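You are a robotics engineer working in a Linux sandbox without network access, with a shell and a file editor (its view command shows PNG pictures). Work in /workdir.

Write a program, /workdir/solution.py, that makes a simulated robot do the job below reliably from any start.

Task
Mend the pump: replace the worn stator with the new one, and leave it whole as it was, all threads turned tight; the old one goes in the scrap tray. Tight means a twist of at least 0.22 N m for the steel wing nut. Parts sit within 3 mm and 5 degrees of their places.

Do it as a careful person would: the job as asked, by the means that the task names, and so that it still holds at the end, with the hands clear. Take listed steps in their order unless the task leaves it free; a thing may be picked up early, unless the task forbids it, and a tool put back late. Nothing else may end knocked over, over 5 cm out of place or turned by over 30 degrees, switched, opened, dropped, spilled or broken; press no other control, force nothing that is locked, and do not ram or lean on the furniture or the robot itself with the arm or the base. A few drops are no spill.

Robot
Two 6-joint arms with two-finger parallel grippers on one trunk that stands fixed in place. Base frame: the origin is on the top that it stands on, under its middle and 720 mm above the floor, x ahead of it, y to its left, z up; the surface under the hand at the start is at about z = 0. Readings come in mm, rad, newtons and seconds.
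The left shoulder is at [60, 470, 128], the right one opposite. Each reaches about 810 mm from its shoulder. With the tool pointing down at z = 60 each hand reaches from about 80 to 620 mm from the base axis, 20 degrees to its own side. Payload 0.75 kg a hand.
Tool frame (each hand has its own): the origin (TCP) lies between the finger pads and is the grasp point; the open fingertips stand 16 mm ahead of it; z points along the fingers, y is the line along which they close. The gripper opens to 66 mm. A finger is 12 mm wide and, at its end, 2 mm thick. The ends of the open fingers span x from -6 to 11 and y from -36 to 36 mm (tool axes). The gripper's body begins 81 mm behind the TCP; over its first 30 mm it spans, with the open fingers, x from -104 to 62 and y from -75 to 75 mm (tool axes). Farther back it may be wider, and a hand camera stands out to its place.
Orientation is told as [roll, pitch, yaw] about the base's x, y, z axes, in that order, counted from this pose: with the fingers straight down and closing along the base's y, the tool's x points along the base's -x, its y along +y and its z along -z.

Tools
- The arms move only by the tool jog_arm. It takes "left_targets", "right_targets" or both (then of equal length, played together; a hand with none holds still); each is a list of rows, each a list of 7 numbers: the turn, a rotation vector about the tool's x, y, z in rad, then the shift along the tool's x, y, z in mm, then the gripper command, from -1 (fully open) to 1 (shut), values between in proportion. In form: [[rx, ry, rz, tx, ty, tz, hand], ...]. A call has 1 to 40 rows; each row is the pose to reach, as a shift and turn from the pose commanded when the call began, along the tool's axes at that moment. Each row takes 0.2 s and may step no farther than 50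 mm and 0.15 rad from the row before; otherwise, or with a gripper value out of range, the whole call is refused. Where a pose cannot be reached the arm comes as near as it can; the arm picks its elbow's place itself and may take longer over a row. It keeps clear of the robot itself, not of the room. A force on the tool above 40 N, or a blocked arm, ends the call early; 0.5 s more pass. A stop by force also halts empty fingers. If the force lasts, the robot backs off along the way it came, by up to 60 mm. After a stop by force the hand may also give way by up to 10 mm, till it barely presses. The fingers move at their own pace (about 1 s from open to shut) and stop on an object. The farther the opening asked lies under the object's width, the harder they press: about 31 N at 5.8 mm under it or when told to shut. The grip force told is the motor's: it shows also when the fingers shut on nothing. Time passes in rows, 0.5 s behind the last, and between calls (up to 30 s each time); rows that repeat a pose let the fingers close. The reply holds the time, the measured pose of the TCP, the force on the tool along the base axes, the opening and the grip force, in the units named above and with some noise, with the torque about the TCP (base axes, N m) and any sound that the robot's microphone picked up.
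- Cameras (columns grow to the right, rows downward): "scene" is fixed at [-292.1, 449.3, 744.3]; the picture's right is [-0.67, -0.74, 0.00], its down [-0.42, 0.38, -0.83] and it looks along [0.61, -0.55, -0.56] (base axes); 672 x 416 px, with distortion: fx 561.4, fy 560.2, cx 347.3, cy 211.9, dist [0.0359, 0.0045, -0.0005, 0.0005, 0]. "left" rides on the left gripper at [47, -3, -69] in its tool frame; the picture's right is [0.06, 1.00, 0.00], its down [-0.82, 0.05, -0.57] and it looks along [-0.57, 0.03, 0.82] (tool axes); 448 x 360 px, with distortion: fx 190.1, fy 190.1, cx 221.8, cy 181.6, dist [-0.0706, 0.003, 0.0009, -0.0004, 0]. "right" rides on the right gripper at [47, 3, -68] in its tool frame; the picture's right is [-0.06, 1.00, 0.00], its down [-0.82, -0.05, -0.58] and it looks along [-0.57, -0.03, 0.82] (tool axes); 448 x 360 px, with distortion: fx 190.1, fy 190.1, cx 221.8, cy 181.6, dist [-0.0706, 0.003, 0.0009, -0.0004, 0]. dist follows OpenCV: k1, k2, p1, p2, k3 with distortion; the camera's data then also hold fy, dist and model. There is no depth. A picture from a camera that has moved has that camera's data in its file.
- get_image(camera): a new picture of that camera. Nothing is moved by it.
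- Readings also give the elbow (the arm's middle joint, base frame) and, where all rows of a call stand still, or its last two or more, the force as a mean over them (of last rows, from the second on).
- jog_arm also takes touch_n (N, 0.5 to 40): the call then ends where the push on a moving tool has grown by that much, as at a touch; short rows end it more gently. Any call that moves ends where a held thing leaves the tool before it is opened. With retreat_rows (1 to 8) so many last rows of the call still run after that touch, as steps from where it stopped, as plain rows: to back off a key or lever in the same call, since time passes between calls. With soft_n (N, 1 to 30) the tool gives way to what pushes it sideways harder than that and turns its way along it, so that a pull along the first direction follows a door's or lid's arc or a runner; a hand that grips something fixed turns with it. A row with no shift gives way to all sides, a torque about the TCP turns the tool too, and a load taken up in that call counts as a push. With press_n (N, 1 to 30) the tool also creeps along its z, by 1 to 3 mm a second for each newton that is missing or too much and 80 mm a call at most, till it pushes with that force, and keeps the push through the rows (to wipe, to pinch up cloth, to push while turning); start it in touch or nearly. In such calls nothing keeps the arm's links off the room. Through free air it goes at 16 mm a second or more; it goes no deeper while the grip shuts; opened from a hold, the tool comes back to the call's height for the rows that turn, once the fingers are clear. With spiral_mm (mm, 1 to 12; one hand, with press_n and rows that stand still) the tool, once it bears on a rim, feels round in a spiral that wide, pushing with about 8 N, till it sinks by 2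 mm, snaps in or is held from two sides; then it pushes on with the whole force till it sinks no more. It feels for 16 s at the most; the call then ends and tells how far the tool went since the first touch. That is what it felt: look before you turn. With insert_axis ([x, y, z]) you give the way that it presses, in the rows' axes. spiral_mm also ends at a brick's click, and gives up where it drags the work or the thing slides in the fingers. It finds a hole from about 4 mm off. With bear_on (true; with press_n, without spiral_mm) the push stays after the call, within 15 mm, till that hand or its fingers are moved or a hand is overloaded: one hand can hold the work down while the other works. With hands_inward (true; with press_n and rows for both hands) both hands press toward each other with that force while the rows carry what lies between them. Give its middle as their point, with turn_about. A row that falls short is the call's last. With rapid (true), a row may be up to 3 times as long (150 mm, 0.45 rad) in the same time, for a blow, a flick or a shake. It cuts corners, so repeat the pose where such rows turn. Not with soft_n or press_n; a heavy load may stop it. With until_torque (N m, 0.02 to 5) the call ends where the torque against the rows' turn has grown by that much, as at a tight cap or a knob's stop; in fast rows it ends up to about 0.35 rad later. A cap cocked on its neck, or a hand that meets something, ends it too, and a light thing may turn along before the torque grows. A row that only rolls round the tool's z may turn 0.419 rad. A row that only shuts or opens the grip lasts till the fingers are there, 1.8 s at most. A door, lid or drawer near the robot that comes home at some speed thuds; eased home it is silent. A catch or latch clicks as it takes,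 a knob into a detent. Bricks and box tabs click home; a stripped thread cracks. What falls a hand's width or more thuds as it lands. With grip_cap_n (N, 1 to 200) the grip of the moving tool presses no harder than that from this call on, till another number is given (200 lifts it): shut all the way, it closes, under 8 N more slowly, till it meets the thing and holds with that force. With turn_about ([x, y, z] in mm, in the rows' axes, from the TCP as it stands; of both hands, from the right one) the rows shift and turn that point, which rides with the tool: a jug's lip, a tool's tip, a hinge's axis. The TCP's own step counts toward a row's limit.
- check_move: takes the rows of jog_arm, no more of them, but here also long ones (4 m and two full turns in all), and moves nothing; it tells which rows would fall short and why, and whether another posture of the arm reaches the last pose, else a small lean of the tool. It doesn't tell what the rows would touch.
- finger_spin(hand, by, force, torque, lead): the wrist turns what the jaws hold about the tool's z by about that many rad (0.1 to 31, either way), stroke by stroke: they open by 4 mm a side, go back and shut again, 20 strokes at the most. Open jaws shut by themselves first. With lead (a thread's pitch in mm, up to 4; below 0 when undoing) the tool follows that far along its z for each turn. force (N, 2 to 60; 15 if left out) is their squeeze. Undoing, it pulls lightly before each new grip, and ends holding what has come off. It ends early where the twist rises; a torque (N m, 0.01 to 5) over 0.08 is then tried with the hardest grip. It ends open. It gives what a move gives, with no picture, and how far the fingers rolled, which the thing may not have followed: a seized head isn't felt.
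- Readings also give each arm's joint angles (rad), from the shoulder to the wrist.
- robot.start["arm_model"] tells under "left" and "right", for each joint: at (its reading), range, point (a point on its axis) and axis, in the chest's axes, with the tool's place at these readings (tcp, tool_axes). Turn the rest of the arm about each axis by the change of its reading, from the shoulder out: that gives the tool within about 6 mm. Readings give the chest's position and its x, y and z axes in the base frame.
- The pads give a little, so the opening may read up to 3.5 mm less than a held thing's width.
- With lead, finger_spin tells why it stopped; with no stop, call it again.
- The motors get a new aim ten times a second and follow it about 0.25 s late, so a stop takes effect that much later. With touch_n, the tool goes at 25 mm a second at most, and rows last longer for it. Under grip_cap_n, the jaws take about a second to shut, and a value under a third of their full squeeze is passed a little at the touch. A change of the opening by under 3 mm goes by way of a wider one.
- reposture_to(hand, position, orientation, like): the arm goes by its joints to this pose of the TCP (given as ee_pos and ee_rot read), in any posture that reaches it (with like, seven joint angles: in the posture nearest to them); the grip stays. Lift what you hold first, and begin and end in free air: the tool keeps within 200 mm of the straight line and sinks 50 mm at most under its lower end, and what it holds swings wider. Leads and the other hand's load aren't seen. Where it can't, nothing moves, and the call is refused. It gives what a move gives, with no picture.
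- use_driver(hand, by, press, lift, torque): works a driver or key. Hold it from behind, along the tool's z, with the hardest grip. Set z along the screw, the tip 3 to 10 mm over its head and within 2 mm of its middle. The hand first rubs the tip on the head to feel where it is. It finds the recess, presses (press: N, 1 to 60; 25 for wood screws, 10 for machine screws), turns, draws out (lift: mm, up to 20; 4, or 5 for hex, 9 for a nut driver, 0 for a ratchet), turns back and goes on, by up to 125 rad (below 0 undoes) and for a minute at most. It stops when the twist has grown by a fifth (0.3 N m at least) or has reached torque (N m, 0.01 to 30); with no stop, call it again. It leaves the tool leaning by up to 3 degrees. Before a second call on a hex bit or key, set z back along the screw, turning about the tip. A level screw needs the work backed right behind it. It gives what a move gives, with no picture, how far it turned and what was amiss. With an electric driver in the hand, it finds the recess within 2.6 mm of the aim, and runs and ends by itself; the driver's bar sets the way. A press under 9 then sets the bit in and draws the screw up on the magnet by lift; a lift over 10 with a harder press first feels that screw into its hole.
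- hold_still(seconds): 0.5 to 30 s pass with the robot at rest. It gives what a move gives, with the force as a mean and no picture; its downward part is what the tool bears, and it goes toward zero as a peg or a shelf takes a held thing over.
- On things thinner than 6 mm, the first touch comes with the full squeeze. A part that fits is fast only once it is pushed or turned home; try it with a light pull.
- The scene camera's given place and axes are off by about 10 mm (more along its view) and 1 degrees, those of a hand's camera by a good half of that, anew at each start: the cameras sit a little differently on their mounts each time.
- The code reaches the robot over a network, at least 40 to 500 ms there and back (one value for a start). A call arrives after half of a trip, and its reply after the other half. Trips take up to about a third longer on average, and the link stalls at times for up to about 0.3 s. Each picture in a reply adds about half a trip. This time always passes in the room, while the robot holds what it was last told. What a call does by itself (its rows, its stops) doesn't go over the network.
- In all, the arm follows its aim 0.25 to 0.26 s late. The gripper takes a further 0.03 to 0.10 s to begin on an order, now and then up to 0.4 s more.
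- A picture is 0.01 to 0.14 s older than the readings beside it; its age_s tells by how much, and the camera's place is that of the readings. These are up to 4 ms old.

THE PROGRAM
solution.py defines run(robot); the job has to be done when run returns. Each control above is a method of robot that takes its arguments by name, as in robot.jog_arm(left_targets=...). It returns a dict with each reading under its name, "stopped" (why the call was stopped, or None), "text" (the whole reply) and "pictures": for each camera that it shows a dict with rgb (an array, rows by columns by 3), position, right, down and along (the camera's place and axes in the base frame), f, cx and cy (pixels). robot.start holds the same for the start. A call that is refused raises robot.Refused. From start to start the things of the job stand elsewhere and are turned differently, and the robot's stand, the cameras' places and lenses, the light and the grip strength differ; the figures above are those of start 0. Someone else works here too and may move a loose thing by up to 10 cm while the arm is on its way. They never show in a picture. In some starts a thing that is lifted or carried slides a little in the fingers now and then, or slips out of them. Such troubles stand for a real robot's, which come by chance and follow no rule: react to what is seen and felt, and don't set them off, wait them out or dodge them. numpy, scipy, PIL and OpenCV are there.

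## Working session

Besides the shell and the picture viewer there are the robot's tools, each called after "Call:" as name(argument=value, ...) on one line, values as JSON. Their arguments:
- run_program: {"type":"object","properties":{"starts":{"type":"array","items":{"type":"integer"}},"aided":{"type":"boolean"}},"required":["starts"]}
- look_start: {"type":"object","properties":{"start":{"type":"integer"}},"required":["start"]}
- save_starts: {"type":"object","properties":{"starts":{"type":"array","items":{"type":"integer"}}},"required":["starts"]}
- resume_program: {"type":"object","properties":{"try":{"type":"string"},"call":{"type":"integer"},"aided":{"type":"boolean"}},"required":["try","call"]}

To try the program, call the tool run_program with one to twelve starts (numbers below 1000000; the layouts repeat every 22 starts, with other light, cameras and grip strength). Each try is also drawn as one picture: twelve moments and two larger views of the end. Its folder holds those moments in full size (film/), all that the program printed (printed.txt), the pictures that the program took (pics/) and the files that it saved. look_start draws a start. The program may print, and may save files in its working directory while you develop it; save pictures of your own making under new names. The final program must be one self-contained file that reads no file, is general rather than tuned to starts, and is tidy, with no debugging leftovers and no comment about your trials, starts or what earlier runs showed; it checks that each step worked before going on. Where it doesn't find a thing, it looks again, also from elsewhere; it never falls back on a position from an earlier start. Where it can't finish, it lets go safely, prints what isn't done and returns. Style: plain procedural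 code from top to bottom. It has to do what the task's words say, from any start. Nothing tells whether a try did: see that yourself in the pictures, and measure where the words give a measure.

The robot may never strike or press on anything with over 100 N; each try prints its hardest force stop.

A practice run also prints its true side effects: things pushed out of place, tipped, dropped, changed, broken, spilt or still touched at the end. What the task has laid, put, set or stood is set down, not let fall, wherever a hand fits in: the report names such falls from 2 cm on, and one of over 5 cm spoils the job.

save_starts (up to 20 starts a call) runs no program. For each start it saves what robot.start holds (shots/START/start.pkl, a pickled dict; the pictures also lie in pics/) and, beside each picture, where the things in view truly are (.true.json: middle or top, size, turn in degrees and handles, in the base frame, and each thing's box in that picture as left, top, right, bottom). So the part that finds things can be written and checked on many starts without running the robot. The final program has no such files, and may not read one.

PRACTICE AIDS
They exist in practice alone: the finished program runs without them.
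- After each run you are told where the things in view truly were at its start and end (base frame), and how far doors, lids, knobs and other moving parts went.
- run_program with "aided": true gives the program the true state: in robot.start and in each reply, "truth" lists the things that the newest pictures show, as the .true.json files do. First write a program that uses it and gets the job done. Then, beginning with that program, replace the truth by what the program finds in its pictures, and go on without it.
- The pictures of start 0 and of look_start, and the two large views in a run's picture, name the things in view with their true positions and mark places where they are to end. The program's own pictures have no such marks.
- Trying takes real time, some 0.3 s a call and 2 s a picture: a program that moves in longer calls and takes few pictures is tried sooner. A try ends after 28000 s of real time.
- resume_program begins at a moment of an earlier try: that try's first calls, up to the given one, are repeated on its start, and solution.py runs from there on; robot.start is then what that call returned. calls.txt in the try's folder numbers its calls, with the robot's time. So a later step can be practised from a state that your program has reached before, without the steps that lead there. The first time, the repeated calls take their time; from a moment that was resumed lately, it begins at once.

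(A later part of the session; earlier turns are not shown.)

```bash
cd /workdir; cat src/a_geom.py src/b_shapes.py src/c_parts.py src/d_fit.py
```

```text
import cv2
import numpy as np
from scipy.spatial import KDTree
from scipy.spatial.transform import Rotation

# ---------------------------------------------------------------- geometry

DOWN = np.diag([-1.0, 1.0, -1.0])       # tool axes with the fingers straight down
UP = np.array([0.0, 0.0, 1.0])


def frame(axes=np.eye(3), place=(0, 0, 0)):
    pose = np.eye(4)
    pose[:3, :3] = axes
    pose[:3, 3] = place
    return pose


def shift(x=0.0, y=0.0, z=0.0):
    return frame(place=(x, y, z))


def turn(vector):
    return frame(cv2.Rodrigues(np.array(vector, float))[0])


def spin(angle):
    return turn([0.0, 0.0, angle])


def twist(q):
    """The pose for a rotation vector followed by a shift."""
    return shift(*q[3:6]) @ turn(q[:3])


def untwist(pose):
    return np.r_[Rotation.from_matrix(pose[:3, :3]).as_rotvec(), pose[:3, 3]]


def inverse(pose):
    return frame(pose[:3, :3].T, -pose[:3, :3].T @ pose[:3, 3])


def carry(pose, points):
    return np.asarray(points, float) @ pose[:3, :3].T + pose[:3, 3]


def yaw_of(pose):
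    return float(np.arctan2(pose[1, 0] - pose[0, 1], pose[0, 0] + pose[1, 1]))


def fallen(pose):
    return pose[2, 2] < 0.78


def level(pose):
    """The pose without its tilt; that of a fallen part faces where the part's top points."""
    return shift(*pose[:3, 3]) @ spin(np.arctan2(pose[1, 2], pose[0, 2]) if fallen(pose) else yaw_of(pose))


def length(vector):
    return float(np.linalg.norm(vector))


def wrap(angle, period=2 * np.pi):
    return (angle + period / 2) % period - period / 2


def grid(*axes):
    return np.stack(np.meshgrid(*axes, indexing="ij"), axis=-1).reshape(-1, len(axes))


def twists(qs):
    poses = np.tile(np.eye(4), (len(qs), 1, 1))
    poses[:, :3, :3] = Rotation.from_rotvec(qs[:, :3]).as_matrix()
    poses[:, :3, 3] = qs[:, 3:]
    return poses


def project(picture, points):
    """Pixels of points given in the camera's frame."""
    depth = np.maximum(points[:, 2], 1.0)
    x, y = points[:, 0] / depth, points[:, 1] / depth
    k1, k2, p1, p2, k3 = picture["dist"]
    r2 = np.minimum(x * x + y * y, 3.5)
    gain = 1 + r2 * (k1 + r2 * (k2 + r2 * k3))
    u = x * gain + 2 * p1 * x * y + p2 * (r2 + 2 * x * x)
    v = y * gain + 2 * p2 * x * y + p1 * (r2 + 2 * y * y)
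    return np.c_[picture["f"] * u + picture["cx"], picture["fy"] * v + picture["cy"]]


def rays(picture, pixels):
    """Directions, in the camera's frame, that pixels look along."""
    pixels = np.asarray(pixels, float).reshape(-1, 2)
    scale = np.array([picture["f"], picture["fy"]])
    flat = (pixels - [picture["cx"], picture["cy"]]) / scale
    for _ in range(12):
        flat = flat + (pixels - project(picture, 10 * np.c_[flat, np.ones(len(flat))])) / scale
    return np.c_[flat, np.ones(len(flat))]


def on_plane(picture, camera, pixels, height):
    """Where pixels meet the level plane at that height."""
    ways = rays(picture, pixels) @ camera[:3, :3].T
    reach = (height - camera[2, 3]) / np.minimum(ways[:, 2], -1e-3)
    return camera[:3, 3] + ways * reach[:, None]


def told_camera(picture):
    axes = np.array([picture["right"], picture["down"], picture["along"]], float).T
    return frame(Rotation.from_matrix(axes).as_matrix(), picture["position"])
# ---------------------------------------------------------------- shapes
# A shape holds sample points on its edges with their tangents, upright barrels (whose outline
# depends on the view) and convex solids that hide what lies behind them.

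SKIN = 0.25     # solids are shrunk by this much, so that they do not hide their own edges


def shape(edges=(), barrels=(), solids=()):
    return {"edges": np.vstack([np.zeros((0, 6)), *edges]), "barrels": list(barrels),
            "solids": list(solids)}


def placed(edges, pose):
    return np.c_[carry(pose, edges[:, :3]), edges[:, 3:] @ pose[:3, :3].T]


def line(a, b, count):
    a, b = np.array(a, float), np.array(b, float)
    along = (np.arange(count)[:, None] + 0.5) / count
    return np.c_[a + along * (b - a), np.tile((b - a) / length(b - a), (count, 1))]


def circle(radius, z, count, x=0.0, y=0.0):
    a = (np.arange(count) + 0.5) * 2 * np.pi / count
    return np.c_[x + radius * np.cos(a), y + radius * np.sin(a), z + 0 * a,
                 -np.sin(a), np.cos(a), 0 * a]


def outline(corners, z, counts):
    ends = zip(corners, np.roll(corners, -1, axis=0), counts)
    return np.vstack([line([*a, z], [*b, z], n) for a, b, n in ends if n])


def prism(corners, z0, z1, pose=np.eye(4)):
    """The faces of a convex upright prism whose corners run anticlockwise."""
    corners = np.array(corners, float)
    sides = np.roll(corners, -1, axis=0) - corners
    normals = np.c_[sides[:, 1], -sides[:, 0]] / np.linalg.norm(sides, axis=1)[:, None]
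    faces = np.c_[normals, np.zeros(len(corners)), np.sum(normals * corners, axis=1)]
    faces = np.vstack([faces, [0, 0, 1, z1], [0, 0, -1, -z0]])
    normals = faces[:, :3] @ pose[:3, :3].T
    return np.c_[normals, faces[:, 3] + normals @ pose[:3, 3] - SKIN]


def drum(radius, z0, z1, x=0.0, y=0.0, sides=20):
    return prism(circle(radius, 0, sides, x, y)[:, :2], z0, z1)


def rectangle(x, y):
    return np.array([[x, -y], [x, y], [-x, y], [-x, -y]], float)


def lozenge(quarter):
    """The outline of a two-bolt flange that lies along y, from its corners in one quarter."""
    quarter = np.array(quarter, float)
    half = np.vstack([quarter[::-1] * [1, -1], quarter])
    return np.vstack([half, -half])
# ---------------------------------------------------------------- the things of the job
# The pump's frame lies on the bench under the rotor, with the rods along y and the inlet along x.
# A loose part's frame lies in the middle of its underside. Sizes are in mm.

ROD_Y = 62.0
ROD_TOP = 150.6
ROTOR_TOP = 125.7
SEAT = {"stator": 44.0, "ring": 116.0, "flange": 128.0, "nut": 140.0}
ENTRY = {"stator": ROTOR_TOP, "ring": ROTOR_TOP, "flange": ROD_TOP, "nut": ROD_TOP}
FINGERTIP = np.array([3.0, 0.0, 18.5])


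def pump_shape():
    plate, body = rectangle(59.4, 94.4), lozenge([(36.0, 5.0), (12.0, 75.4)])
    runs = [20, 0, 20, 4] * 2
    rods = (-ROD_Y, ROD_Y)
    return shape(
        [outline(plate, 7.4, [40, 28, 40, 28]), outline(body, 44.0, runs), outline(body, 33.0, runs),
         circle(39.7, 8.6, 40), circle(10.1, ROTOR_TOP, 20)] + [circle(2.5, 151.2, 8, 0, y) for y in rods],
        [(0, y, 3.95, 46, 148, 26) for y in rods],
        [prism(plate, 0, 7.4), prism(body, 33, 44), drum(28, 0, 33, sides=12),
         drum(13.5, 44, 122, sides=10)] + [drum(3.95, 44, 149.5, 0, y, 8) for y in rods])


def stator_shape():
    rims = [circle(radius, z, count) for z in (0, 72) for radius, count in ((25.9, 44), (22.6, 36), (14.3, 28))]
    return shape(rims, [(0, 0, 25.9, 2, 70, 18)], [drum(25.9, 0, 72)])


def ring_shape():
    return shape([circle(25.85, 0.3, 40), circle(25.85, 12.1, 48), circle(14.3, 12.1, 32)],
                 [(0, 0, 25.85, 1, 11, 4)], [drum(25.85, 0.3, 12.1)])


def flange_shape():
    plate = lozenge([(26.0, 4.3), (9.5, 71.4), (4.3, 75.7)])
    runs = [2, 20, 3, 20, 2, 3] * 2
    return shape([outline(plate, 0.3, runs), outline(plate, 12, runs), circle(15.9, 12, 24),
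                  circle(15.9, 50, 32), circle(10.9, 51.2, 24)]
                 + [circle(4.7, 12, 16, 0, y) for y in (-ROD_Y, ROD_Y)],
                 [(0, 0, 15.9, 14, 34, 8)], [prism(plate, 0.3, 12), drum(15.9, 12, 50)])


def tray_shape():
    rim, floor, runs = rectangle(78.3, 64.0), rectangle(73.3, 58.5), [20, 26] * 2
    walls = [rectangle(1, 64) + [x, 0] for x in (-77, 77)] + [rectangle(78, 1) + [0, y] for y in (-62.5, 62.5)]
    return shape([outline(rim, 38, runs), outline(rim, 0.5, runs), outline(floor, 4, runs)], [],
                 [prism(wall, 0, 38) for wall in walls] + [prism(floor, 0, 4)])


def nut_shape():
    wing = np.array([[8.9, 4.0], [19.9, 13.5], [19.9, 20.4], [17.1, 22.6], [11.0, 22.6], [6.3, 11.35]])
    edges = [circle(7.95, 11.35, 24), circle(7.95, 0, 20), circle(4.24, 11.35, 12)]
    solids = [drum(7.95, 0, 11.35, sides=12)]
    for side in (0, np.pi):
        upright = spin(side) @ frame([[0, 0, 1], [1, 0, 0], [0, 1, 0]])
        rim = np.vstack([outline(wing, x, [6, 3, 2, 3, 6, 0]) for x in (-1.95, 1.95)]
                        + [line([*corner, -1.95], [*corner, 1.95], 2) for corner in wing[1:5]])
        edges.append(placed(rim, upright))
        solids.append(prism(wing, -1.95, 1.95, upright))
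    return shape(edges, [(0, 0, 7.95, 1, 10, 4)], solids)


def finger_shape(opening):
    """The outline edges of both fingers, in the tool's frame."""
    edges = np.vstack([line([-4.07, 0.68, 12], [-26.72, 7.03, -50], 30),
                       line([8.74, 3.43, 15], [15.69, 18.86, -20], 24),
                       line([7.0, 0.1, 18.57], [-1.0, 0.0, 18.34], 8)]) + [0, opening / 2, 0, 0, 0, 0]
    return shape([edges, edges * [1, -1, 1, 1, -1, 1]])


def finger_mask(picture, mount, opening):
    """The pixels that the fingers cover, with a margin."""
    blade = np.array([[8, 0, 18.6], [-2, 0, 18.4], [8, 2, 18.6], [-30, 8, -60], [-30, 34, -60],
                      [19, 27, -38], [19, 5, -38]], float)
    knuckle = np.array([[x, y, z] for x, z in ((17, -26), (25, -38), (29, -50), (-25, -60))
                        for y in (5, 34)], float)
    mask = np.zeros(picture["rgb"].shape[:2], np.uint8)
    for side in (-1, 1):
        for corners in (blade, knuckle):
            corners = carry(inverse(mount), (corners + [0, opening / 2, 0]) * [1, side, 1])
            points = np.vstack([corners + t * (corner - corners)
                                for corner in corners for t in (0.1, 0.25, 0.5, 1)])
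            hull = cv2.convexHull(project(picture, points[points[:, 2] > 4]).astype(np.int32))
            cv2.fillConvexPoly(mask, hull, 1)
    return cv2.dilate(mask, cv2.getStructuringElement(cv2.MORPH_ELLIPSE, (7, 7))) > 0


def hand_points(opening):
    """Points on the surfaces of the gripper that could meet something, in the tool's frame."""
    levels = [(18.5, -2, 8, 2), (0, -8, 12, 10), (-20, -16, 17, 19), (-40, -23, 27, 28), (-60, -30, 29, 34)]
    fingers = [[x, side * (opening / 2 + y), z] for z, back, front, thick in levels for side in (-1, 1)
               for x in np.linspace(back, front, 3) for y in (0, thick / 2, thick)]
    camera = grid([45, 58, 70], [-22, -7, 7, 22], [-56])
    body = [grid(np.linspace(-104, 70, 15), np.linspace(-75, 75, 13), [-81]),
            grid([-104, 70], np.linspace(-75, 75, 7), [-111])]
    return np.vstack([fingers, camera, *body] + [circle(60, z, 12)[:, :3] for z in (-140, -170, -200)])


SHAPES = {"pump": pump_shape(), "stator": stator_shape(), "ring": ring_shape(),
          "flange": flange_shape(), "nut": nut_shape(), "tray": tray_shape()}

# The turn after which a thing looks the same (0: round), and its height.
PERIOD = {"stator": 0.0, "ring": 0.0, "flange": np.pi, "nut": np.pi, "tray": np.pi}
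HEIGHT = {"stator": 72.0, "ring": 12.0, "flange": 51.0, "nut": 23.0, "tray": 40.0}

# The ways that a part can lie on its side: the tilt of its axis, and its turn about that axis.
ON_SIDE = {"stator": [(1.57, 0.0)], "flange": [(1.83, -0.24), (1.83, 0.24)],
           "nut": [(1.57, -0.22), (1.57, 0.22), (2.06, 0.0), (0.85, 1.57)]}

# The room that things take up, as rounded blocks: middle, half sizes, rounding, top.
BULK = {"pump": [(0, 0, 60, 95, 0, 9), (0, 0, 0, 20, 38, 44), (0, 0, 0, 62, 16, 44), (0, 0, 72, 0, 14, 40),
                 (0, 0, 0, 0, 14, ROTOR_TOP), (0, -ROD_Y, 0, 0, 4, ROD_TOP), (0, ROD_Y, 0, 0, 4, ROD_TOP)],
        "stator": [(0, 0, 0, 0, 26, 72)], "ring": [(0, 0, 0, 0, 26, 12)], "nut": [(0, 0, 0, 12, 8, 23)],
        "flange": [(0, 0, 0, 62, 14, 12), (0, 0, 0, 14, 26, 12), (0, 0, 0, 0, 16, 51)],
        "tray": [(0, 0, 76, 61, 0, 4), (-76, 0, 0, 61, 3, 40), (76, 0, 0, 61, 3, 40),
                 (0, -61, 76, 0, 3, 40), (0, 61, 76, 0, 3, 40)],
        "trunk": [(0, 0, 0, 0, 62, 40), (0, 0, 0, 0, 45, 110), (0, 0, 0, 0, 28, 600)]}


def part_points(kind):
    return SHAPES[kind]["edges"][::3, :3]


def middle_of(kind, pose):
    return carry(pose, [0, 0, HEIGHT[kind] / 2])


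def bulk_of(kind, pose):
    if not fallen(pose):
        return BULK[kind]
    points = carry(inverse(level(pose)) @ pose, part_points(kind))
    low, high = points.min(axis=0), points.max(axis=0)
    return [(*(high + low)[:2] / 2, *(high - low)[:2] / 2, 0, high[2])]


def resting(kind, attitude):
    """The pose in which a part with this attitude touches the bench, its middle over the origin."""
    lowest = carry(attitude, SHAPES[kind]["edges"][:, :3])[:, 2].min()
    return shift(*-middle_of(kind, attitude)[:2], -lowest) @ attitude
# ---------------------------------------------------------------- fitting shapes to pictures

def hidden(points, eye, solids):
    """Which points have one of the solids between them and the eye."""
    covered = np.zeros(len(points), bool)
    for faces in solids:
        start = points @ faces[:, :3].T - faces[:, 3]
        slope = (eye @ faces[:, :3].T - faces[:, 3]) - start
        cut = -start / np.where(np.abs(slope) < 1e-9, 1e-9, slope)
        enter = np.where(slope < 0, cut, 0.0).max(axis=1)
        leave = np.where(slope >= 0, cut, 1.0).min(axis=1)
        covered |= np.maximum(enter, 0.0) < np.minimum(leave, 1.0)
    return covered


def edges_from(body, eye):
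    """All edge samples of a shape, with its barrels' outlines as seen from the eye."""
    edges = [body["edges"]]
    for x, y, radius, z0, z1, count in body["barrels"]:
        bearing = np.arctan2(eye[1] - y, eye[0] - x)
        half = np.arccos(min(radius / max(np.hypot(eye[0] - x, eye[1] - y), 1e-6), 1.0))
        for a in (bearing - half, bearing + half):
            u, v = x + radius * np.cos(a), y + radius * np.sin(a)
            edges.append(line([u, v, z0], [u, v, z1], count))
    return np.vstack(edges)


def facing(scene):
    """For each (shape, pose in the camera's frame) of the scene, the edge samples not hidden."""
    backs = [inverse(pose) for _, pose in scene]
    seen = []
    for (body, pose), back in zip(scene, backs):
        edges = edges_from(body, back[:3, 3])
        for (other, _), to_other in zip(scene, backs):
            points = carry(to_other @ pose, edges[:, :3])
            edges = edges[~hidden(points, to_other[:3, 3], other["solids"])]
        seen.append(edges)
    return seen


def shown(picture, points):
    """Which points, given in the camera's frame, are in the picture and clear of the fingers."""
    height, width = picture["rgb"].shape[:2]
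    pixels = project(picture, points)
    keep = (points[:, 2] > 20) & np.all((pixels > 3) & (pixels < [width - 4, height - 4]), axis=1)
    if "blind" in picture:
        u, v = pixels[keep].round().astype(int).T
        keep[keep] = ~picture["blind"][v, u]
    return keep


def in_sight(picture, scene):
    return [edges[shown(picture, carry(pose, edges[:, :3]))]
            for edges, (_, pose) in zip(facing(scene), scene)]


def pixels_of(picture, scene, seen, ahead=0.0):
    points = [carry(pose, e[:, :3] + ahead * e[:, 3:]) for (_, pose), e in zip(scene, seen)]
    return project(picture, np.vstack(points))


def normals_of(picture, scene, seen, pixels):
    along = pixels_of(picture, scene, seen, 0.1) - pixels
    along /= np.maximum(np.linalg.norm(along, axis=1), 1e-9)[:, None]
    return np.c_[-along[:, 1], along[:, 0]]


def edge_width(grey):
    """How many pixels the strong edges of an image take to rise."""
    slope = np.hypot(cv2.Sobel(grey, cv2.CV_32F, 1, 0), cv2.Sobel(grey, cv2.CV_32F, 0, 1)) / 8
    span = cv2.morphologyEx(grey, cv2.MORPH_GRADIENT, np.ones((7, 7)))
    strong = (span > 45) & (slope > 0.95 * cv2.dilate(slope, np.ones((3, 3))))
    return float(np.median(span[strong] / slope[strong])) if strong.sum() > 20 else 0.0


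def tones(picture):
    """The picture's colours, evened out so that an edge counts alike in any light and focus."""
    if "tones" not in picture:
        image = np.sqrt(picture["rgb"].astype(np.float32) + 8)
        image *= 100 / np.median(image[:len(image) // 2])
        grey = image.mean(axis=2, keepdims=True)
        image = cv2.GaussianBlur(grey + 1.6 * (image - grey), (0, 0), 0.5)
        sharpening = float(np.clip(0.48 * (edge_width(image.mean(axis=2)) ** 2 - 4.8), 0, 4))
        picture["tones"] = image + sharpening * (image - cv2.GaussianBlur(image, (0, 0), 1.0))
    return picture["tones"]


def contrast_across(picture, pixels, normals, steps):
    """How sharply the colour changes at these steps along each sample's normal."""
    grid = np.r_[steps[0] - 0.5, steps, steps[-1] + 0.5]
    line_of = pixels[:, None] + grid[None, :, None] * normals[:, None]
    along = np.c_[normals[:, 1], -normals[:, 0]][:, None]
    profile = 0
    for aside in (-1.2, -0.4, 0.4, 1.2):
        spots = (line_of + aside * along).astype(np.float32)
        profile = profile + cv2.remap(tones(picture), spots, None, cv2.INTER_CUBIC,
                                      borderMode=cv2.BORDER_REPLICATE) / 4
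    return np.linalg.norm(profile[:, 2:] - profile[:, :-2], axis=2) / np.sqrt(3)


def nearest_edges(picture, pixels, normals, reach):
    """The offset of the likeliest picture edge from each sample, and a weight for it."""
    span = np.ceil(2 * reach + 1)
    steps = np.arange(-span, span + 0.1, 0.5)
    sharp = contrast_across(picture, pixels, normals, steps)
    before, here, after = sharp[:, :-2], sharp[:, 1:-1], sharp[:, 2:]
    peak = (here > before) & (here >= after) & (here > 1.2)
    offsets = steps[1:-1] + 0.25 * (before - after) / np.minimum(before - 2 * here + after, -1e-6) * peak
    worth = peak * here / (here + 5.0)
    best = np.argmax(worth * np.exp(-0.5 * (offsets / reach) ** 2), axis=1)
    rows = np.arange(len(pixels))
    return offsets[rows, best], worth[rows, best]


def evidence(pixels):
    """How much each sample counts: those that crowd on the same pixels count once together."""
    return 1 / KDTree(pixels).query_ball_point(pixels, 2.0, return_length=True)


def fit(pictures, scenes_at, spread, reaches=(4, 3, 2, 1.5, 1, 1), start=None):
    """Finds the q for which the shapes of scenes_at(q), one scene a picture, lie on the edges.

    spread is how far each entry of q is expected from zero. Returns q and, for each shape of the
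    first picture, how many samples are in view and what share of them lies on an edge."""
    spread = np.asarray(spread, float)
    q = np.zeros(len(spread)) if start is None else np.array(start, float)
    nudges = np.diag(spread * 1e-3)
    for reach in reaches:
        scenes = scenes_at(q)
        nudged = [scenes_at(q + nudge) for nudge in nudges]
        slopes, offsets, worths, counts, spots = [], [], [], [], []
        for k, (picture, scene) in enumerate(zip(pictures, scenes)):
            seen = in_sight(picture, scene)
            counts.append([len(e) for e in seen])
            if not sum(counts[-1]):
                continue
            pixels = pixels_of(picture, scene, seen)
            normals = normals_of(picture, scene, seen, pixels)
            offset, worth = nearest_edges(picture, pixels, normals, reach)
            slopes.append(np.array([np.sum((pixels_of(picture, other[k], seen) - pixels) * normals, axis=1)
                                    for other in nudged]).T * 1e3)
            spots.append(pixels)
            offsets.append(offset)
            worths.append(worth)
        if not sum(counts[0]):
            return q, [(0, 0.0)] * len(counts[0])
        slope, offset, worth = np.vstack(slopes), np.concatenate(offsets), np.concatenate(worths)
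        step = np.zeros(len(q))
        for width in (reach, 0.7 * reach, 0.5 * reach, 0.5 * reach):
            weight = worth / (1 + ((offset - slope @ step) / width) ** 2) ** 2 / max(reach, 1.0) ** 2
            step = np.linalg.solve((slope.T * weight) @ slope + np.eye(len(q)),
                                   (slope.T * weight) @ offset - q / spread)
        q = q + step * spread
    match = np.minimum(worth / 0.5, 1.0) * np.exp(-0.5 * ((offset - slope @ step) / 0.7) ** 2)
    weights, owners = evidence(spots[0]), np.repeat(np.arange(len(counts[0])), counts[0])
    seen = np.bincount(owners, weights, len(counts[0]))
    matched = np.bincount(owners, weights * match[:len(owners)], len(counts[0]))
    return q, list(zip(seen, matched / np.maximum(seen, 1e-9)))


def grain(picture, blur):
    """For each pixel, the way that its edge runs (as a doubled angle), scaled by how clear it is."""
    if ("grain", blur) not in picture:
        smooth = cv2.GaussianBlur(tones(picture), (0, 0), blur)
        gx, gy = (cv2.Sobel(smooth, cv2.CV_32F, *way) * blur / 8 for way in ((1, 0), (0, 1)))
        xx, xy, yy = (gx * gx).sum(axis=2), (gx * gy).sum(axis=2), (gy * gy).sum(axis=2)
        picture["grain", blur] = np.dstack([yy - xx, -2 * xy]) / (xx + yy + 12.0 * blur)[:, :, None]
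        if "blind" in picture:
            picture["grain", blur][picture["blind"]] = 0
    return picture["grain", blur]


def edge_scores(picture, edges, poses, blur=1.0):
    """For each pose (in the camera's frame), how well the edge samples run along picture edges."""
    scores = []
    for batch in np.array_split(np.array(poses), len(poses) // 400 + 1):
        points = edges[:, :3] @ batch[:, :3, :3].transpose(0, 2, 1) + batch[:, None, :3, 3]
        ahead = points + 0.1 * edges[:, 3:] @ batch[:, :3, :3].transpose(0, 2, 1)
        pixels = project(picture, points.reshape(-1, 3))
        du, dv = (project(picture, ahead.reshape(-1, 3)) - pixels).T
        heading = np.c_[du * du - dv * dv, 2 * du * dv] / (du * du + dv * dv + 1e-12)[:, None]
        spots = pixels.reshape(len(batch), -1, 2).astype(np.float32)
        found = cv2.remap(grain(picture, blur), spots, None, cv2.INTER_LINEAR)
        scores.append((found * heading.reshape(found.shape)).sum(axis=2).mean(axis=1))
    return np.concatenate(scores)
```

```bash
cd /workdir; cat src/e_arm.py src/f1_find.py
```

```text
# ---------------------------------------------------------------- the arms
# The motors' readings differ from the truth by an offset in each joint, a sag and a shift of the
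# arm's foot. These are worked out from pictures of the pump, so poses here are true ones.

JOINTS = [0, 1, 3, 4, 5, 6]
STRETCH = 597.0         # from shoulder to wrist, with the elbow still a little bent
HAND_LENGTH = 200.0     # from wrist to TCP
ERROR_SPREAD = np.r_[[0.035] * 6, [12.0, 12.0, 8.0], [0.02] * 2, [0.003] * 2, [0.01], [0.5] * 2, [2.0]]


def new_arm(job, name):
    start = job["reply"]
    model = start["arm_model"][name]
    chest = frame(Rotation.from_matrix(np.transpose(start["chest axes"])).as_matrix(),
                  start["chest position"])
    axes = np.array(model["axis"])[JOINTS] @ chest[:3, :3].T
    tool = frame(Rotation.from_matrix(np.transpose(model["tool_axes"])).as_matrix(), model["tcp"])
    arm = {"job": job, "name": name, "side": 1 if name == "left" else -1,
           "zero": np.array(model["at"])[JOINTS], "range": np.array(model["range"])[JOINTS],
           "axes": axes / np.linalg.norm(axes, axis=1)[:, None],
           "points": carry(chest, np.array(model["point"])[JOINTS]), "tool": chest @ tool,
           "errors": np.zeros(len(ERROR_SPREAD)), "fixes": [], "grip": -1.0, "held": None}
    arm["aim"] = read_pose(arm)
    arm["mount"] = inverse(arm["aim"]) @ told_camera(start["pictures"][name])
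    return arm


def reading(arm, name):
    return np.array(arm["job"]["reply"][f"{arm['name']}_{name}"], float)


def opening_of(arm):
    return float(reading(arm, "opening"))


def read_pose(arm):
    axes = Rotation.from_euler("xyz", reading(arm, "ee_rot")).as_matrix() @ DOWN
    return frame(axes, reading(arm, "ee_pos"))


def chain(arm, joints):
    """The tool's pose at these joint angles, and its turn and shift for each joint's turn."""
    pose, axes, points = np.eye(4), [], []
    for axis, point, angle in zip(arm["axes"], arm["points"], joints - arm["zero"]):
        axes.append(pose[:3, :3] @ axis)
        points.append(carry(pose, point))
        step = turn(axis * angle)
        step[:3, 3] = point - step[:3, :3] @ point
        pose = pose @ step
    pose = pose @ arm["tool"]
    return pose, np.c_[axes, np.cross(axes, pose[:3, 3] - np.array(points))].T


def gap(pose, goal):
    """The turn and shift, along the base's axes, that lead from one pose to the other."""
    return np.r_[cv2.Rodrigues(goal[:3, :3] @ pose[:3, :3].T)[0].ravel(), goal[:3, 3] - pose[:3, 3]]


def solve(pose_at, arm, goal, joints):
    """The joint angles, near the given ones, at which pose_at gives the goal."""
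    scale = np.array([200.0] * 3 + [1.0] * 3)
    for _ in range(40):
        miss = gap(pose_at(joints), goal) * scale
        if length(miss) < 0.01:
            break
        slopes = chain(arm, joints)[1] * scale[:, None]
        step = np.linalg.solve(slopes.T @ slopes + 20 * np.eye(6), slopes.T @ miss)
        joints = joints + step * min(1.0, 0.4 / np.abs(step).max())
        joints[:5] = np.clip(joints[:5], arm["range"][:5, 0] + 0.05, arm["range"][:5, 1] - 0.05)
    return joints


def motor_joints(arm, pose):
    """The joint angles for a pose as the motors would read it."""
    return solve(lambda q: chain(arm, q)[0], arm, pose, reading(arm, "joint angles")[JOINTS])


def joints_now(arm):
    return motor_joints(arm, read_pose(arm))


def modelled_pose(arm, joints, errors):
    bends = errors[:6].copy()
    bends[1] += errors[9] * np.sin(joints[1])
    bends[2] += errors[10] * np.sin(joints[1] + joints[2])
    return shift(*errors[6:9]) @ chain(arm, joints + bends)[0] @ twist(errors[11:])


def true_pose(arm, joints):
    """Where the tool truly is at these readings: the model, and what it left at nearby fixes."""
    pose = modelled_pose(arm, joints, arm["errors"])
    if not arm["fixes"]:
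        return pose
    apart = (arm["fix_joints"] - joints) / [0.15, 0.2, 0.3, 0.4, 0.4, 0.8]
    weights = np.exp(-0.5 * (apart ** 2).sum(axis=1)) * arm["fix_weights"]
    rest = weights @ arm["fix_rests"] / (weights.sum() + 0.02)
    return frame(turn(rest[:3])[:3, :3] @ pose[:3, :3], pose[:3, 3] + rest[3:])


def tool_pose(arm):
    return true_pose(arm, joints_now(arm))


def learn(arm, pose):
    """Takes in that the tool is now truly at this pose."""
    arm["fixes"].append((joints_now(arm), pose))
    joints = np.array([q for q, _ in arm["fixes"]])
    age = np.arange(len(joints))[::-1]
    crowd = np.exp(-0.5 * (((joints[:, None] - joints) / 0.15) ** 2).sum(axis=2))
    chosen = [k for k in range(len(joints)) if crowd[k, k + 1:].sum() < 0.8]
    noise = np.array([0.003] * 3 + [0.6] * 3)

    def rests(errors, among):
        return np.array([gap(modelled_pose(arm, joints[k], errors), arm["fixes"][k][1]) for k in among])

    for _ in range(3 if len(joints) < 4 else 1):
        miss = rests(arm["errors"], chosen) / noise
        slopes = np.array([(miss - rests(arm["errors"] + nudge, chosen) / noise).ravel() * 1e3
                           for nudge in np.diag(ERROR_SPREAD * 1e-3)])
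        trust = np.repeat(1 / (1 + (miss ** 2).sum(axis=1) / 60) if len(joints) > 6 else np.ones(len(miss)), 6)
        step = np.linalg.solve((slopes * trust) @ slopes.T + np.eye(len(slopes)),
                               (slopes * trust) @ miss.ravel() - arm["errors"] / ERROR_SPREAD)
        arm["errors"] = arm["errors"] + step * ERROR_SPREAD
    arm["fix_joints"] = joints
    arm["fix_rests"] = rests(arm["errors"], range(len(joints)))
    arm["fix_weights"] = 0.3 ** np.minimum(age, 3)


def joints_for(arm, goal, near=None):
    """The readings at which the tool is truly at the goal."""
    if near is None:
        near = joints_now(arm)
    joints = solve(lambda q: true_pose(arm, q), arm, goal, near)
    joints[5] = wrap(joints[5])
    return joints


def shoulder(arm):
    return arm["points"][1] + arm["errors"][6:9]


def wrist_place(arm, pose):
    """Where the wrist is at this pose, counted from the shoulder."""
    return carry(pose, [0, 0, -HAND_LENGTH]) - shoulder(arm)


def slack(arm, pose):
    """How much farther the arm could stretch than it must for this pose."""
    return STRETCH - length(wrist_place(arm, pose))


def bearing(arm, place):
    """The heading from the shoulder to a place; the hand has it with the wrist at its middle."""
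    return float(np.arctan2(*(np.array(place)[:2] - shoulder(arm)[:2])[::-1]))


def heading_of(pose):
    return float(np.arctan2(-pose[0, 1], pose[1, 1]))


def wrist_for(arm, pose):
    """For a pose, how far the wrist is bent and how far the hand is rolled from its middle."""
    joint = wrist_place(arm, pose)
    slope = np.arctan2(joint[2], length(joint[:2])) - np.arccos(min(length(joint) / (STRETCH + 9), 1))
    forearm = np.r_[np.cos(slope) * joint[:2] / length(joint[:2]), np.sin(slope)] @ pose[:3, :3]
    return np.arccos(forearm[2]), np.arctan2(forearm[1], -forearm[0])


def call(job, tool, **arguments):
    job["reply"] = getattr(job["robot"], tool)(**arguments)
    return job["reply"]


def grip_for(opening):
    return float(np.clip(1 - opening / 33.0, -1, 1))


def play(arm, poses, grips=None, **options):
    """Sends the arm through these poses, given as the motors would read them, a row each."""
    grips = [arm["grip"]] * len(poses) if grips is None else grips
    while poses:
        rows = []
        for pose, grip in zip(poses[:40], grips):
            row = untwist(inverse(arm["aim"]) @ pose)
            if length(row[:3]) > 2.8:
                break
            rows.append([float(value) for value in (*row, grip)])
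        reply = call(arm["job"], "jog_arm", **{arm["name"] + "_targets": rows}, **options)
        arm["aim"], arm["grip"] = poses[len(rows) - 1], rows[-1][6]
        poses, grips = poses[len(rows):], grips[len(rows):]
        if reply["stopped"]:
            arm["aim"] = read_pose(arm)
            break
    return reply["stopped"]


def way_to(arm, start, end, pace):
    """Rows from the joint angles start to end, along which the tool's middle goes straight."""
    first, last = chain(arm, start)[0], chain(arm, end)[0]
    roll = (end[5] - start[5]) * np.sign(arm["axes"][5] @ arm["tool"][:3, 2])
    swing = untwist(inverse(first) @ last @ spin(-roll))[:3]
    count = int(max(length(last[:3, 3] - first[:3, 3]) / pace,
                    length(swing + [0, 0, roll]) / 0.12, length(swing) / 0.12, abs(roll) / 0.2)) + 1
    while True:
        poses = [frame((first @ turn(swing * t) @ spin(roll * t))[:3, :3],
                       first[:3, 3] + t * (last[:3, 3] - first[:3, 3]))
                 for t in np.arange(count + 1) / count]
        if max(length(gap(a, b)[:3]) for a, b in zip(poses, poses[1:])) < 0.13:
            return poses[1:]
        count += 1


def move(arm, *goals):
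    """Moves the tool straight from goal to goal."""
    joints, poses = motor_joints(arm, arm["aim"]), []
    for goal in goals:
        end = joints_for(arm, goal, joints)
        poses += way_to(arm, joints, end, 25.0) + [chain(arm, end)[0]]
        joints = end
    return play(arm, poses) if poses else None


def set_jaws(arm, opening, rows=2, **options):
    play(arm, [arm["aim"]] * rows, [grip_for(opening)] * rows, **options)
    return float(reading(arm, "opening"))


def pointing(place, heading, lean=0.0):
    """A tool pose whose camera looks toward the heading, the fingers leaning that way too."""
    return shift(*place) @ spin(heading) @ turn([0, -lean, 0]) @ frame(DOWN)


def nudge(arm, goal):
    """One short step: shifts the aim by what the joints lack of the goal."""
    wanted = joints_for(arm, goal)
    aim = chain(arm, motor_joints(arm, arm["aim"]) + wanted - joints_now(arm))[0]
    middle = chain(arm, wanted)[0][:3, 3]
    aim[:3, 3] = middle + np.clip(aim[:3, 3] - middle, [-9, -9, -30], [9, 9, 40])
    return play(arm, way_to(arm, motor_joints(arm, arm["aim"]), motor_joints(arm, aim), 25.0) + [aim])


def miss_of(arm, goal):
    """How far the tool is beside the goal and above it."""
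    offset = tool_pose(arm)[:3, 3] - goal[:3, 3]
    return length(offset[:2]), offset[2]


def push(arm):
    return float(reading(arm, "contact_force")[2])


def lower(arm, goal, limit=6.0, beyond=-1.0):
    """Comes down on the goal in ever shorter steps, each making up for the miss of the last.

    Ends that far beyond the goal, or where something bears the hand with more than limit.
    Returns the height left above the goal."""
    forces = [push(arm)]
    for _ in range(45):
        above = miss_of(arm, goal)[1]
        if above < -beyond:
            break
        step = np.clip(0.55 * above, 3.0 if beyond > 0 else 1.5, 12.0)
        nudge(arm, shift(z=above - step) @ goal)
        gone = above - miss_of(arm, goal)[1]
        borne = push(arm) - min(np.median(forces[:6]), 4.0)
        trace('      lower', miss_of(arm, goal), 'F', reading(arm, 'contact_force'), 'borne', borne)  #dev
        if arm["job"]["reply"]["stopped"] or borne > (limit if gone < 0.6 * step else limit + 5):
            break
        if gone > 0.6 * step:
            forces.append(push(arm))
    return miss_of(arm, goal)[1]


def rise(arm, height):
    """Goes straight up by about that much, or as far as the arm reaches."""
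    goal = shift(z=height) @ tool_pose(arm)
    while slack(arm, goal) < -5 and goal[2, 3] > tool_pose(arm)[2, 3]:
        goal = shift(z=-3) @ goal
    for _ in range(12):
        below = -miss_of(arm, goal)[1]
        if below < 4 or nudge(arm, shift(z=min(20 - below, 2)) @ goal):
            break


def wrist(arm, pose=None):
    """How far a pose, or else the aim, is rolled about the fingers from the wrist's middle."""
    joints = motor_joints(arm, arm["aim"] if pose is None else pose)
    return float(joints[5] * np.sign(arm["axes"][5] @ arm["tool"][:3, 2]))


def roll(arm, marks, pace=0.41, **options):
    """Rolls the hand through marks: (wrist angle, advance along the fingers, opening)."""
    start, rows, last = wrist(arm), [], (0.0, 0.0)
    for angle, advance, opening in marks:
        count = int(abs(angle - start - last[0]) / pace) + 1
        steps = np.linspace(last, (angle - start, advance), count + 1)[1:]
        rows += [[0.0, 0.0, float(a), 0.0, 0.0, float(z), grip_for(opening)] for a, z in steps]
        last = steps[-1]
    reply = call(arm["job"], "jog_arm", **{arm["name"] + "_targets": rows}, **options)
    arm["aim"] = read_pose(arm) if reply["stopped"] else arm["aim"] @ twist(np.array(rows[-1][:6]))
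    arm["grip"] = rows[-1][6]
    return reply["stopped"]
# ---------------------------------------------------------------- finding things in a picture

SURE = 0.6     # the share of a part's edges that must be found in a picture


def best_of(entries):
    return max(entries, key=lambda entry: entry[0])


def share(matches):
    counts, shares = np.array(matches, float).T
    return float(counts @ shares / max(counts.sum(), 1))


def viewed(picture, scene):
    """A scene of the base frame in the frame of the picture's camera."""
    return [(body, inverse(picture["camera"]) @ pose) for body, pose in scene]


def sampled(picture, image, points):
    """Which of these points of the base frame the picture shows, and the image's values there."""
    points = carry(inverse(picture["camera"]), points)
    keep = shown(picture, points)
    u, v = project(picture, points[keep]).round().astype(int).T
    return keep, image[v, u]


def tints(picture):
    """How much more green than red, and green than blue, each pixel is than the bench."""
    if "tints" not in picture:
        levels = np.log(cv2.GaussianBlur(picture["rgb"], (0, 0), 0.7) + 12.0)
        ratios = levels[:, :, 1:2] - levels[:, :, ::2]
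        bench = sampled(picture, ratios, grid(np.arange(0, 500, 12), np.arange(-450, 450, 12), [0]))[1]
        picture["tints"] = ratios - np.median(bench if len(bench) > 50 else ratios.reshape(-1, 2), axis=0)
    return picture["tints"]


def coloured(picture, colour):
    over_red, over_blue = tints(picture).transpose(2, 0, 1)
    if colour == "green":
        return (over_red > 0.25) & (over_blue > -0.27)
    if colour == "blue":
        return (over_red > 0.25) & (over_blue < -0.45)
    if colour == "yellow":
        return (over_red > -0.22) & (over_blue > 0.35)
    return (over_red < -0.35) & (over_blue < 0.1)


def bare(picture):
    """The pixels that show plain bench."""
    if "bare" not in picture:
        edgy = cv2.dilate(np.linalg.norm(grain(picture, 1.0), axis=2), np.ones((5, 5)))
        picture["bare"] = (np.abs(tints(picture)).max(axis=2) < 0.14) & (edgy < 0.4)
    return picture["bare"]


def patches(picture, colour, height, least):
    """Where patches of a colour, of at least so many square mm, meet that height; largest first."""
    mask = cv2.morphologyEx(coloured(picture, colour).astype(np.uint8), cv2.MORPH_CLOSE, np.ones((3, 3)))
    count, labels = cv2.connectedComponents(mask)
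    found = []
    for label in np.flatnonzero(np.bincount(labels.ravel())[1:] > 15) + 1:
        pixels = np.argwhere(labels == label)[:, ::-1]
        points = on_plane(picture, picture["camera"], pixels, height)[:, :2]
        middle, size, _ = cv2.minAreaRect(points.astype(np.float32))
        if size[0] * size[1] > least and 0 < middle[0] < 560 and abs(middle[1]) < 560:
            found.append((size[0] * size[1], np.array(middle)))
    return [middle for _, middle in sorted(found, key=lambda entry: -entry[0])]


def likely_poses(picture, kind, period, around, radius, count=3, blur=1.0, rest=np.eye(4)):
    """The poses, shifted along the bench and turned about the upright, at which a thing that rests
    that way matches best. period is the turn after which it looks the same, or 0 if it is round."""
    body, to_camera = SHAPES[kind], inverse(picture["camera"])
    size = np.abs(carry(rest, body["edges"][:, :3])[:, :2]).max()
    tiles = int(np.ceil(radius / 45))
    half, found = radius / tiles, []
    for x, y in grid(*[np.arange(1 - tiles, tiles, 2) * half] * 2):
        tile = shift(x, y) @ around
        step = 1.5 * blur * length((to_camera @ tile)[:3, 3]) / picture["f"]
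        steps = np.linspace(-half, half, 2 * int(half / step) + 3)
        offsets = twists(grid([0], [0], [0], steps, steps, [0]))
        if tiles > 1 and kind in HEIGHT:
            in_view, plain = sampled(picture, bare(picture), middle_of(kind, tile @ rest) + offsets[:, :3, 3])
            offsets = offsets[in_view][~plain]
        yaws = np.linspace(0, period, int(period * size / step / 2) + 1, endpoint=False)
        for yaw in yaws - period * (yaws > period / 2) if len(offsets) else []:
            pose = tile @ spin(yaw) @ rest
            [edges] = facing([(body, to_camera @ pose)])
            scores = edge_scores(picture, edges[::len(edges) // 70 + 1], to_camera @ offsets @ pose, blur)
            found.append((scores.max(), offsets[scores.argmax()] @ pose))
    return [pose for _, pose in sorted(found, key=lambda entry: -entry[0])[:count]]


def find_pump(picture, scene):
    """The camera's pose in the pump's frame, from a picture whose camera is roughly known, or None."""
    best = (0.62, None)
    for spot in patches(picture, "green", 35.0, 200.0)[:6]:
        for pose in likely_poses(picture, "pump", np.pi, shift(*spot), 70.0, blur=1.6):
            start = inverse(picture["camera"]) @ shift(*pose[:3, 3]) @ spin(wrap(yaw_of(pose), np.pi))
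            q, matches = fit([picture], lambda q: [[(body, start @ twist(q) @ place) for body, place in scene]],
                             [0.06] * 3 + [15.0] * 3, reaches=(5, 5, 4, 4, 3, 2, 1.5, 1, 1))
            if matches[0][0] > 80 and share(matches) > best[0]:
                best = (share(matches), inverse(start @ twist(q)))
        if best[1] is not None:
            break
    return best[1]


def match_part(picture, part, pose, screens):
    """Fits a part that lies near this pose. Returns how well it matched, and its pose."""
    kind, to_camera = part["kind"], inverse(picture["camera"])
    body, pivot = SHAPES[kind], level(pose)
    spread = (0.2, 0.04, 0.1, 4.0, 4.0, 1.5) if fallen(pose) else (0.01, 0.01, 0.1, 4.0, 4.0, 0.7)

    def moved(q):
        return pivot @ twist(q) @ inverse(pivot) @ pose

    q, [(count, match), *_] = fit([picture], lambda q: [[(body, to_camera @ moved(q))] + screens], spread)
    whole = [(body, to_camera @ moved(q))]
    if count < max(min(0.45 * evidence(pixels_of(picture, whole, facing(whole))).sum(), 50), 20):
        return 0.0, pose
    colour = "yellow" if kind == "stator" else part["colour"]
    if colour:
        inside = 0.92 * carry(moved(q), body["edges"][:, :3]) + 0.08 * middle_of(kind, moved(q))
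        near = cv2.dilate(coloured(picture, colour).astype(np.uint8), np.ones((5, 5)))
        if (sampled(picture, near, inside)[1].sum() > 0.12 * count) != (colour == part["colour"]):
            return 0.0, pose
    return match, moved(q)
```

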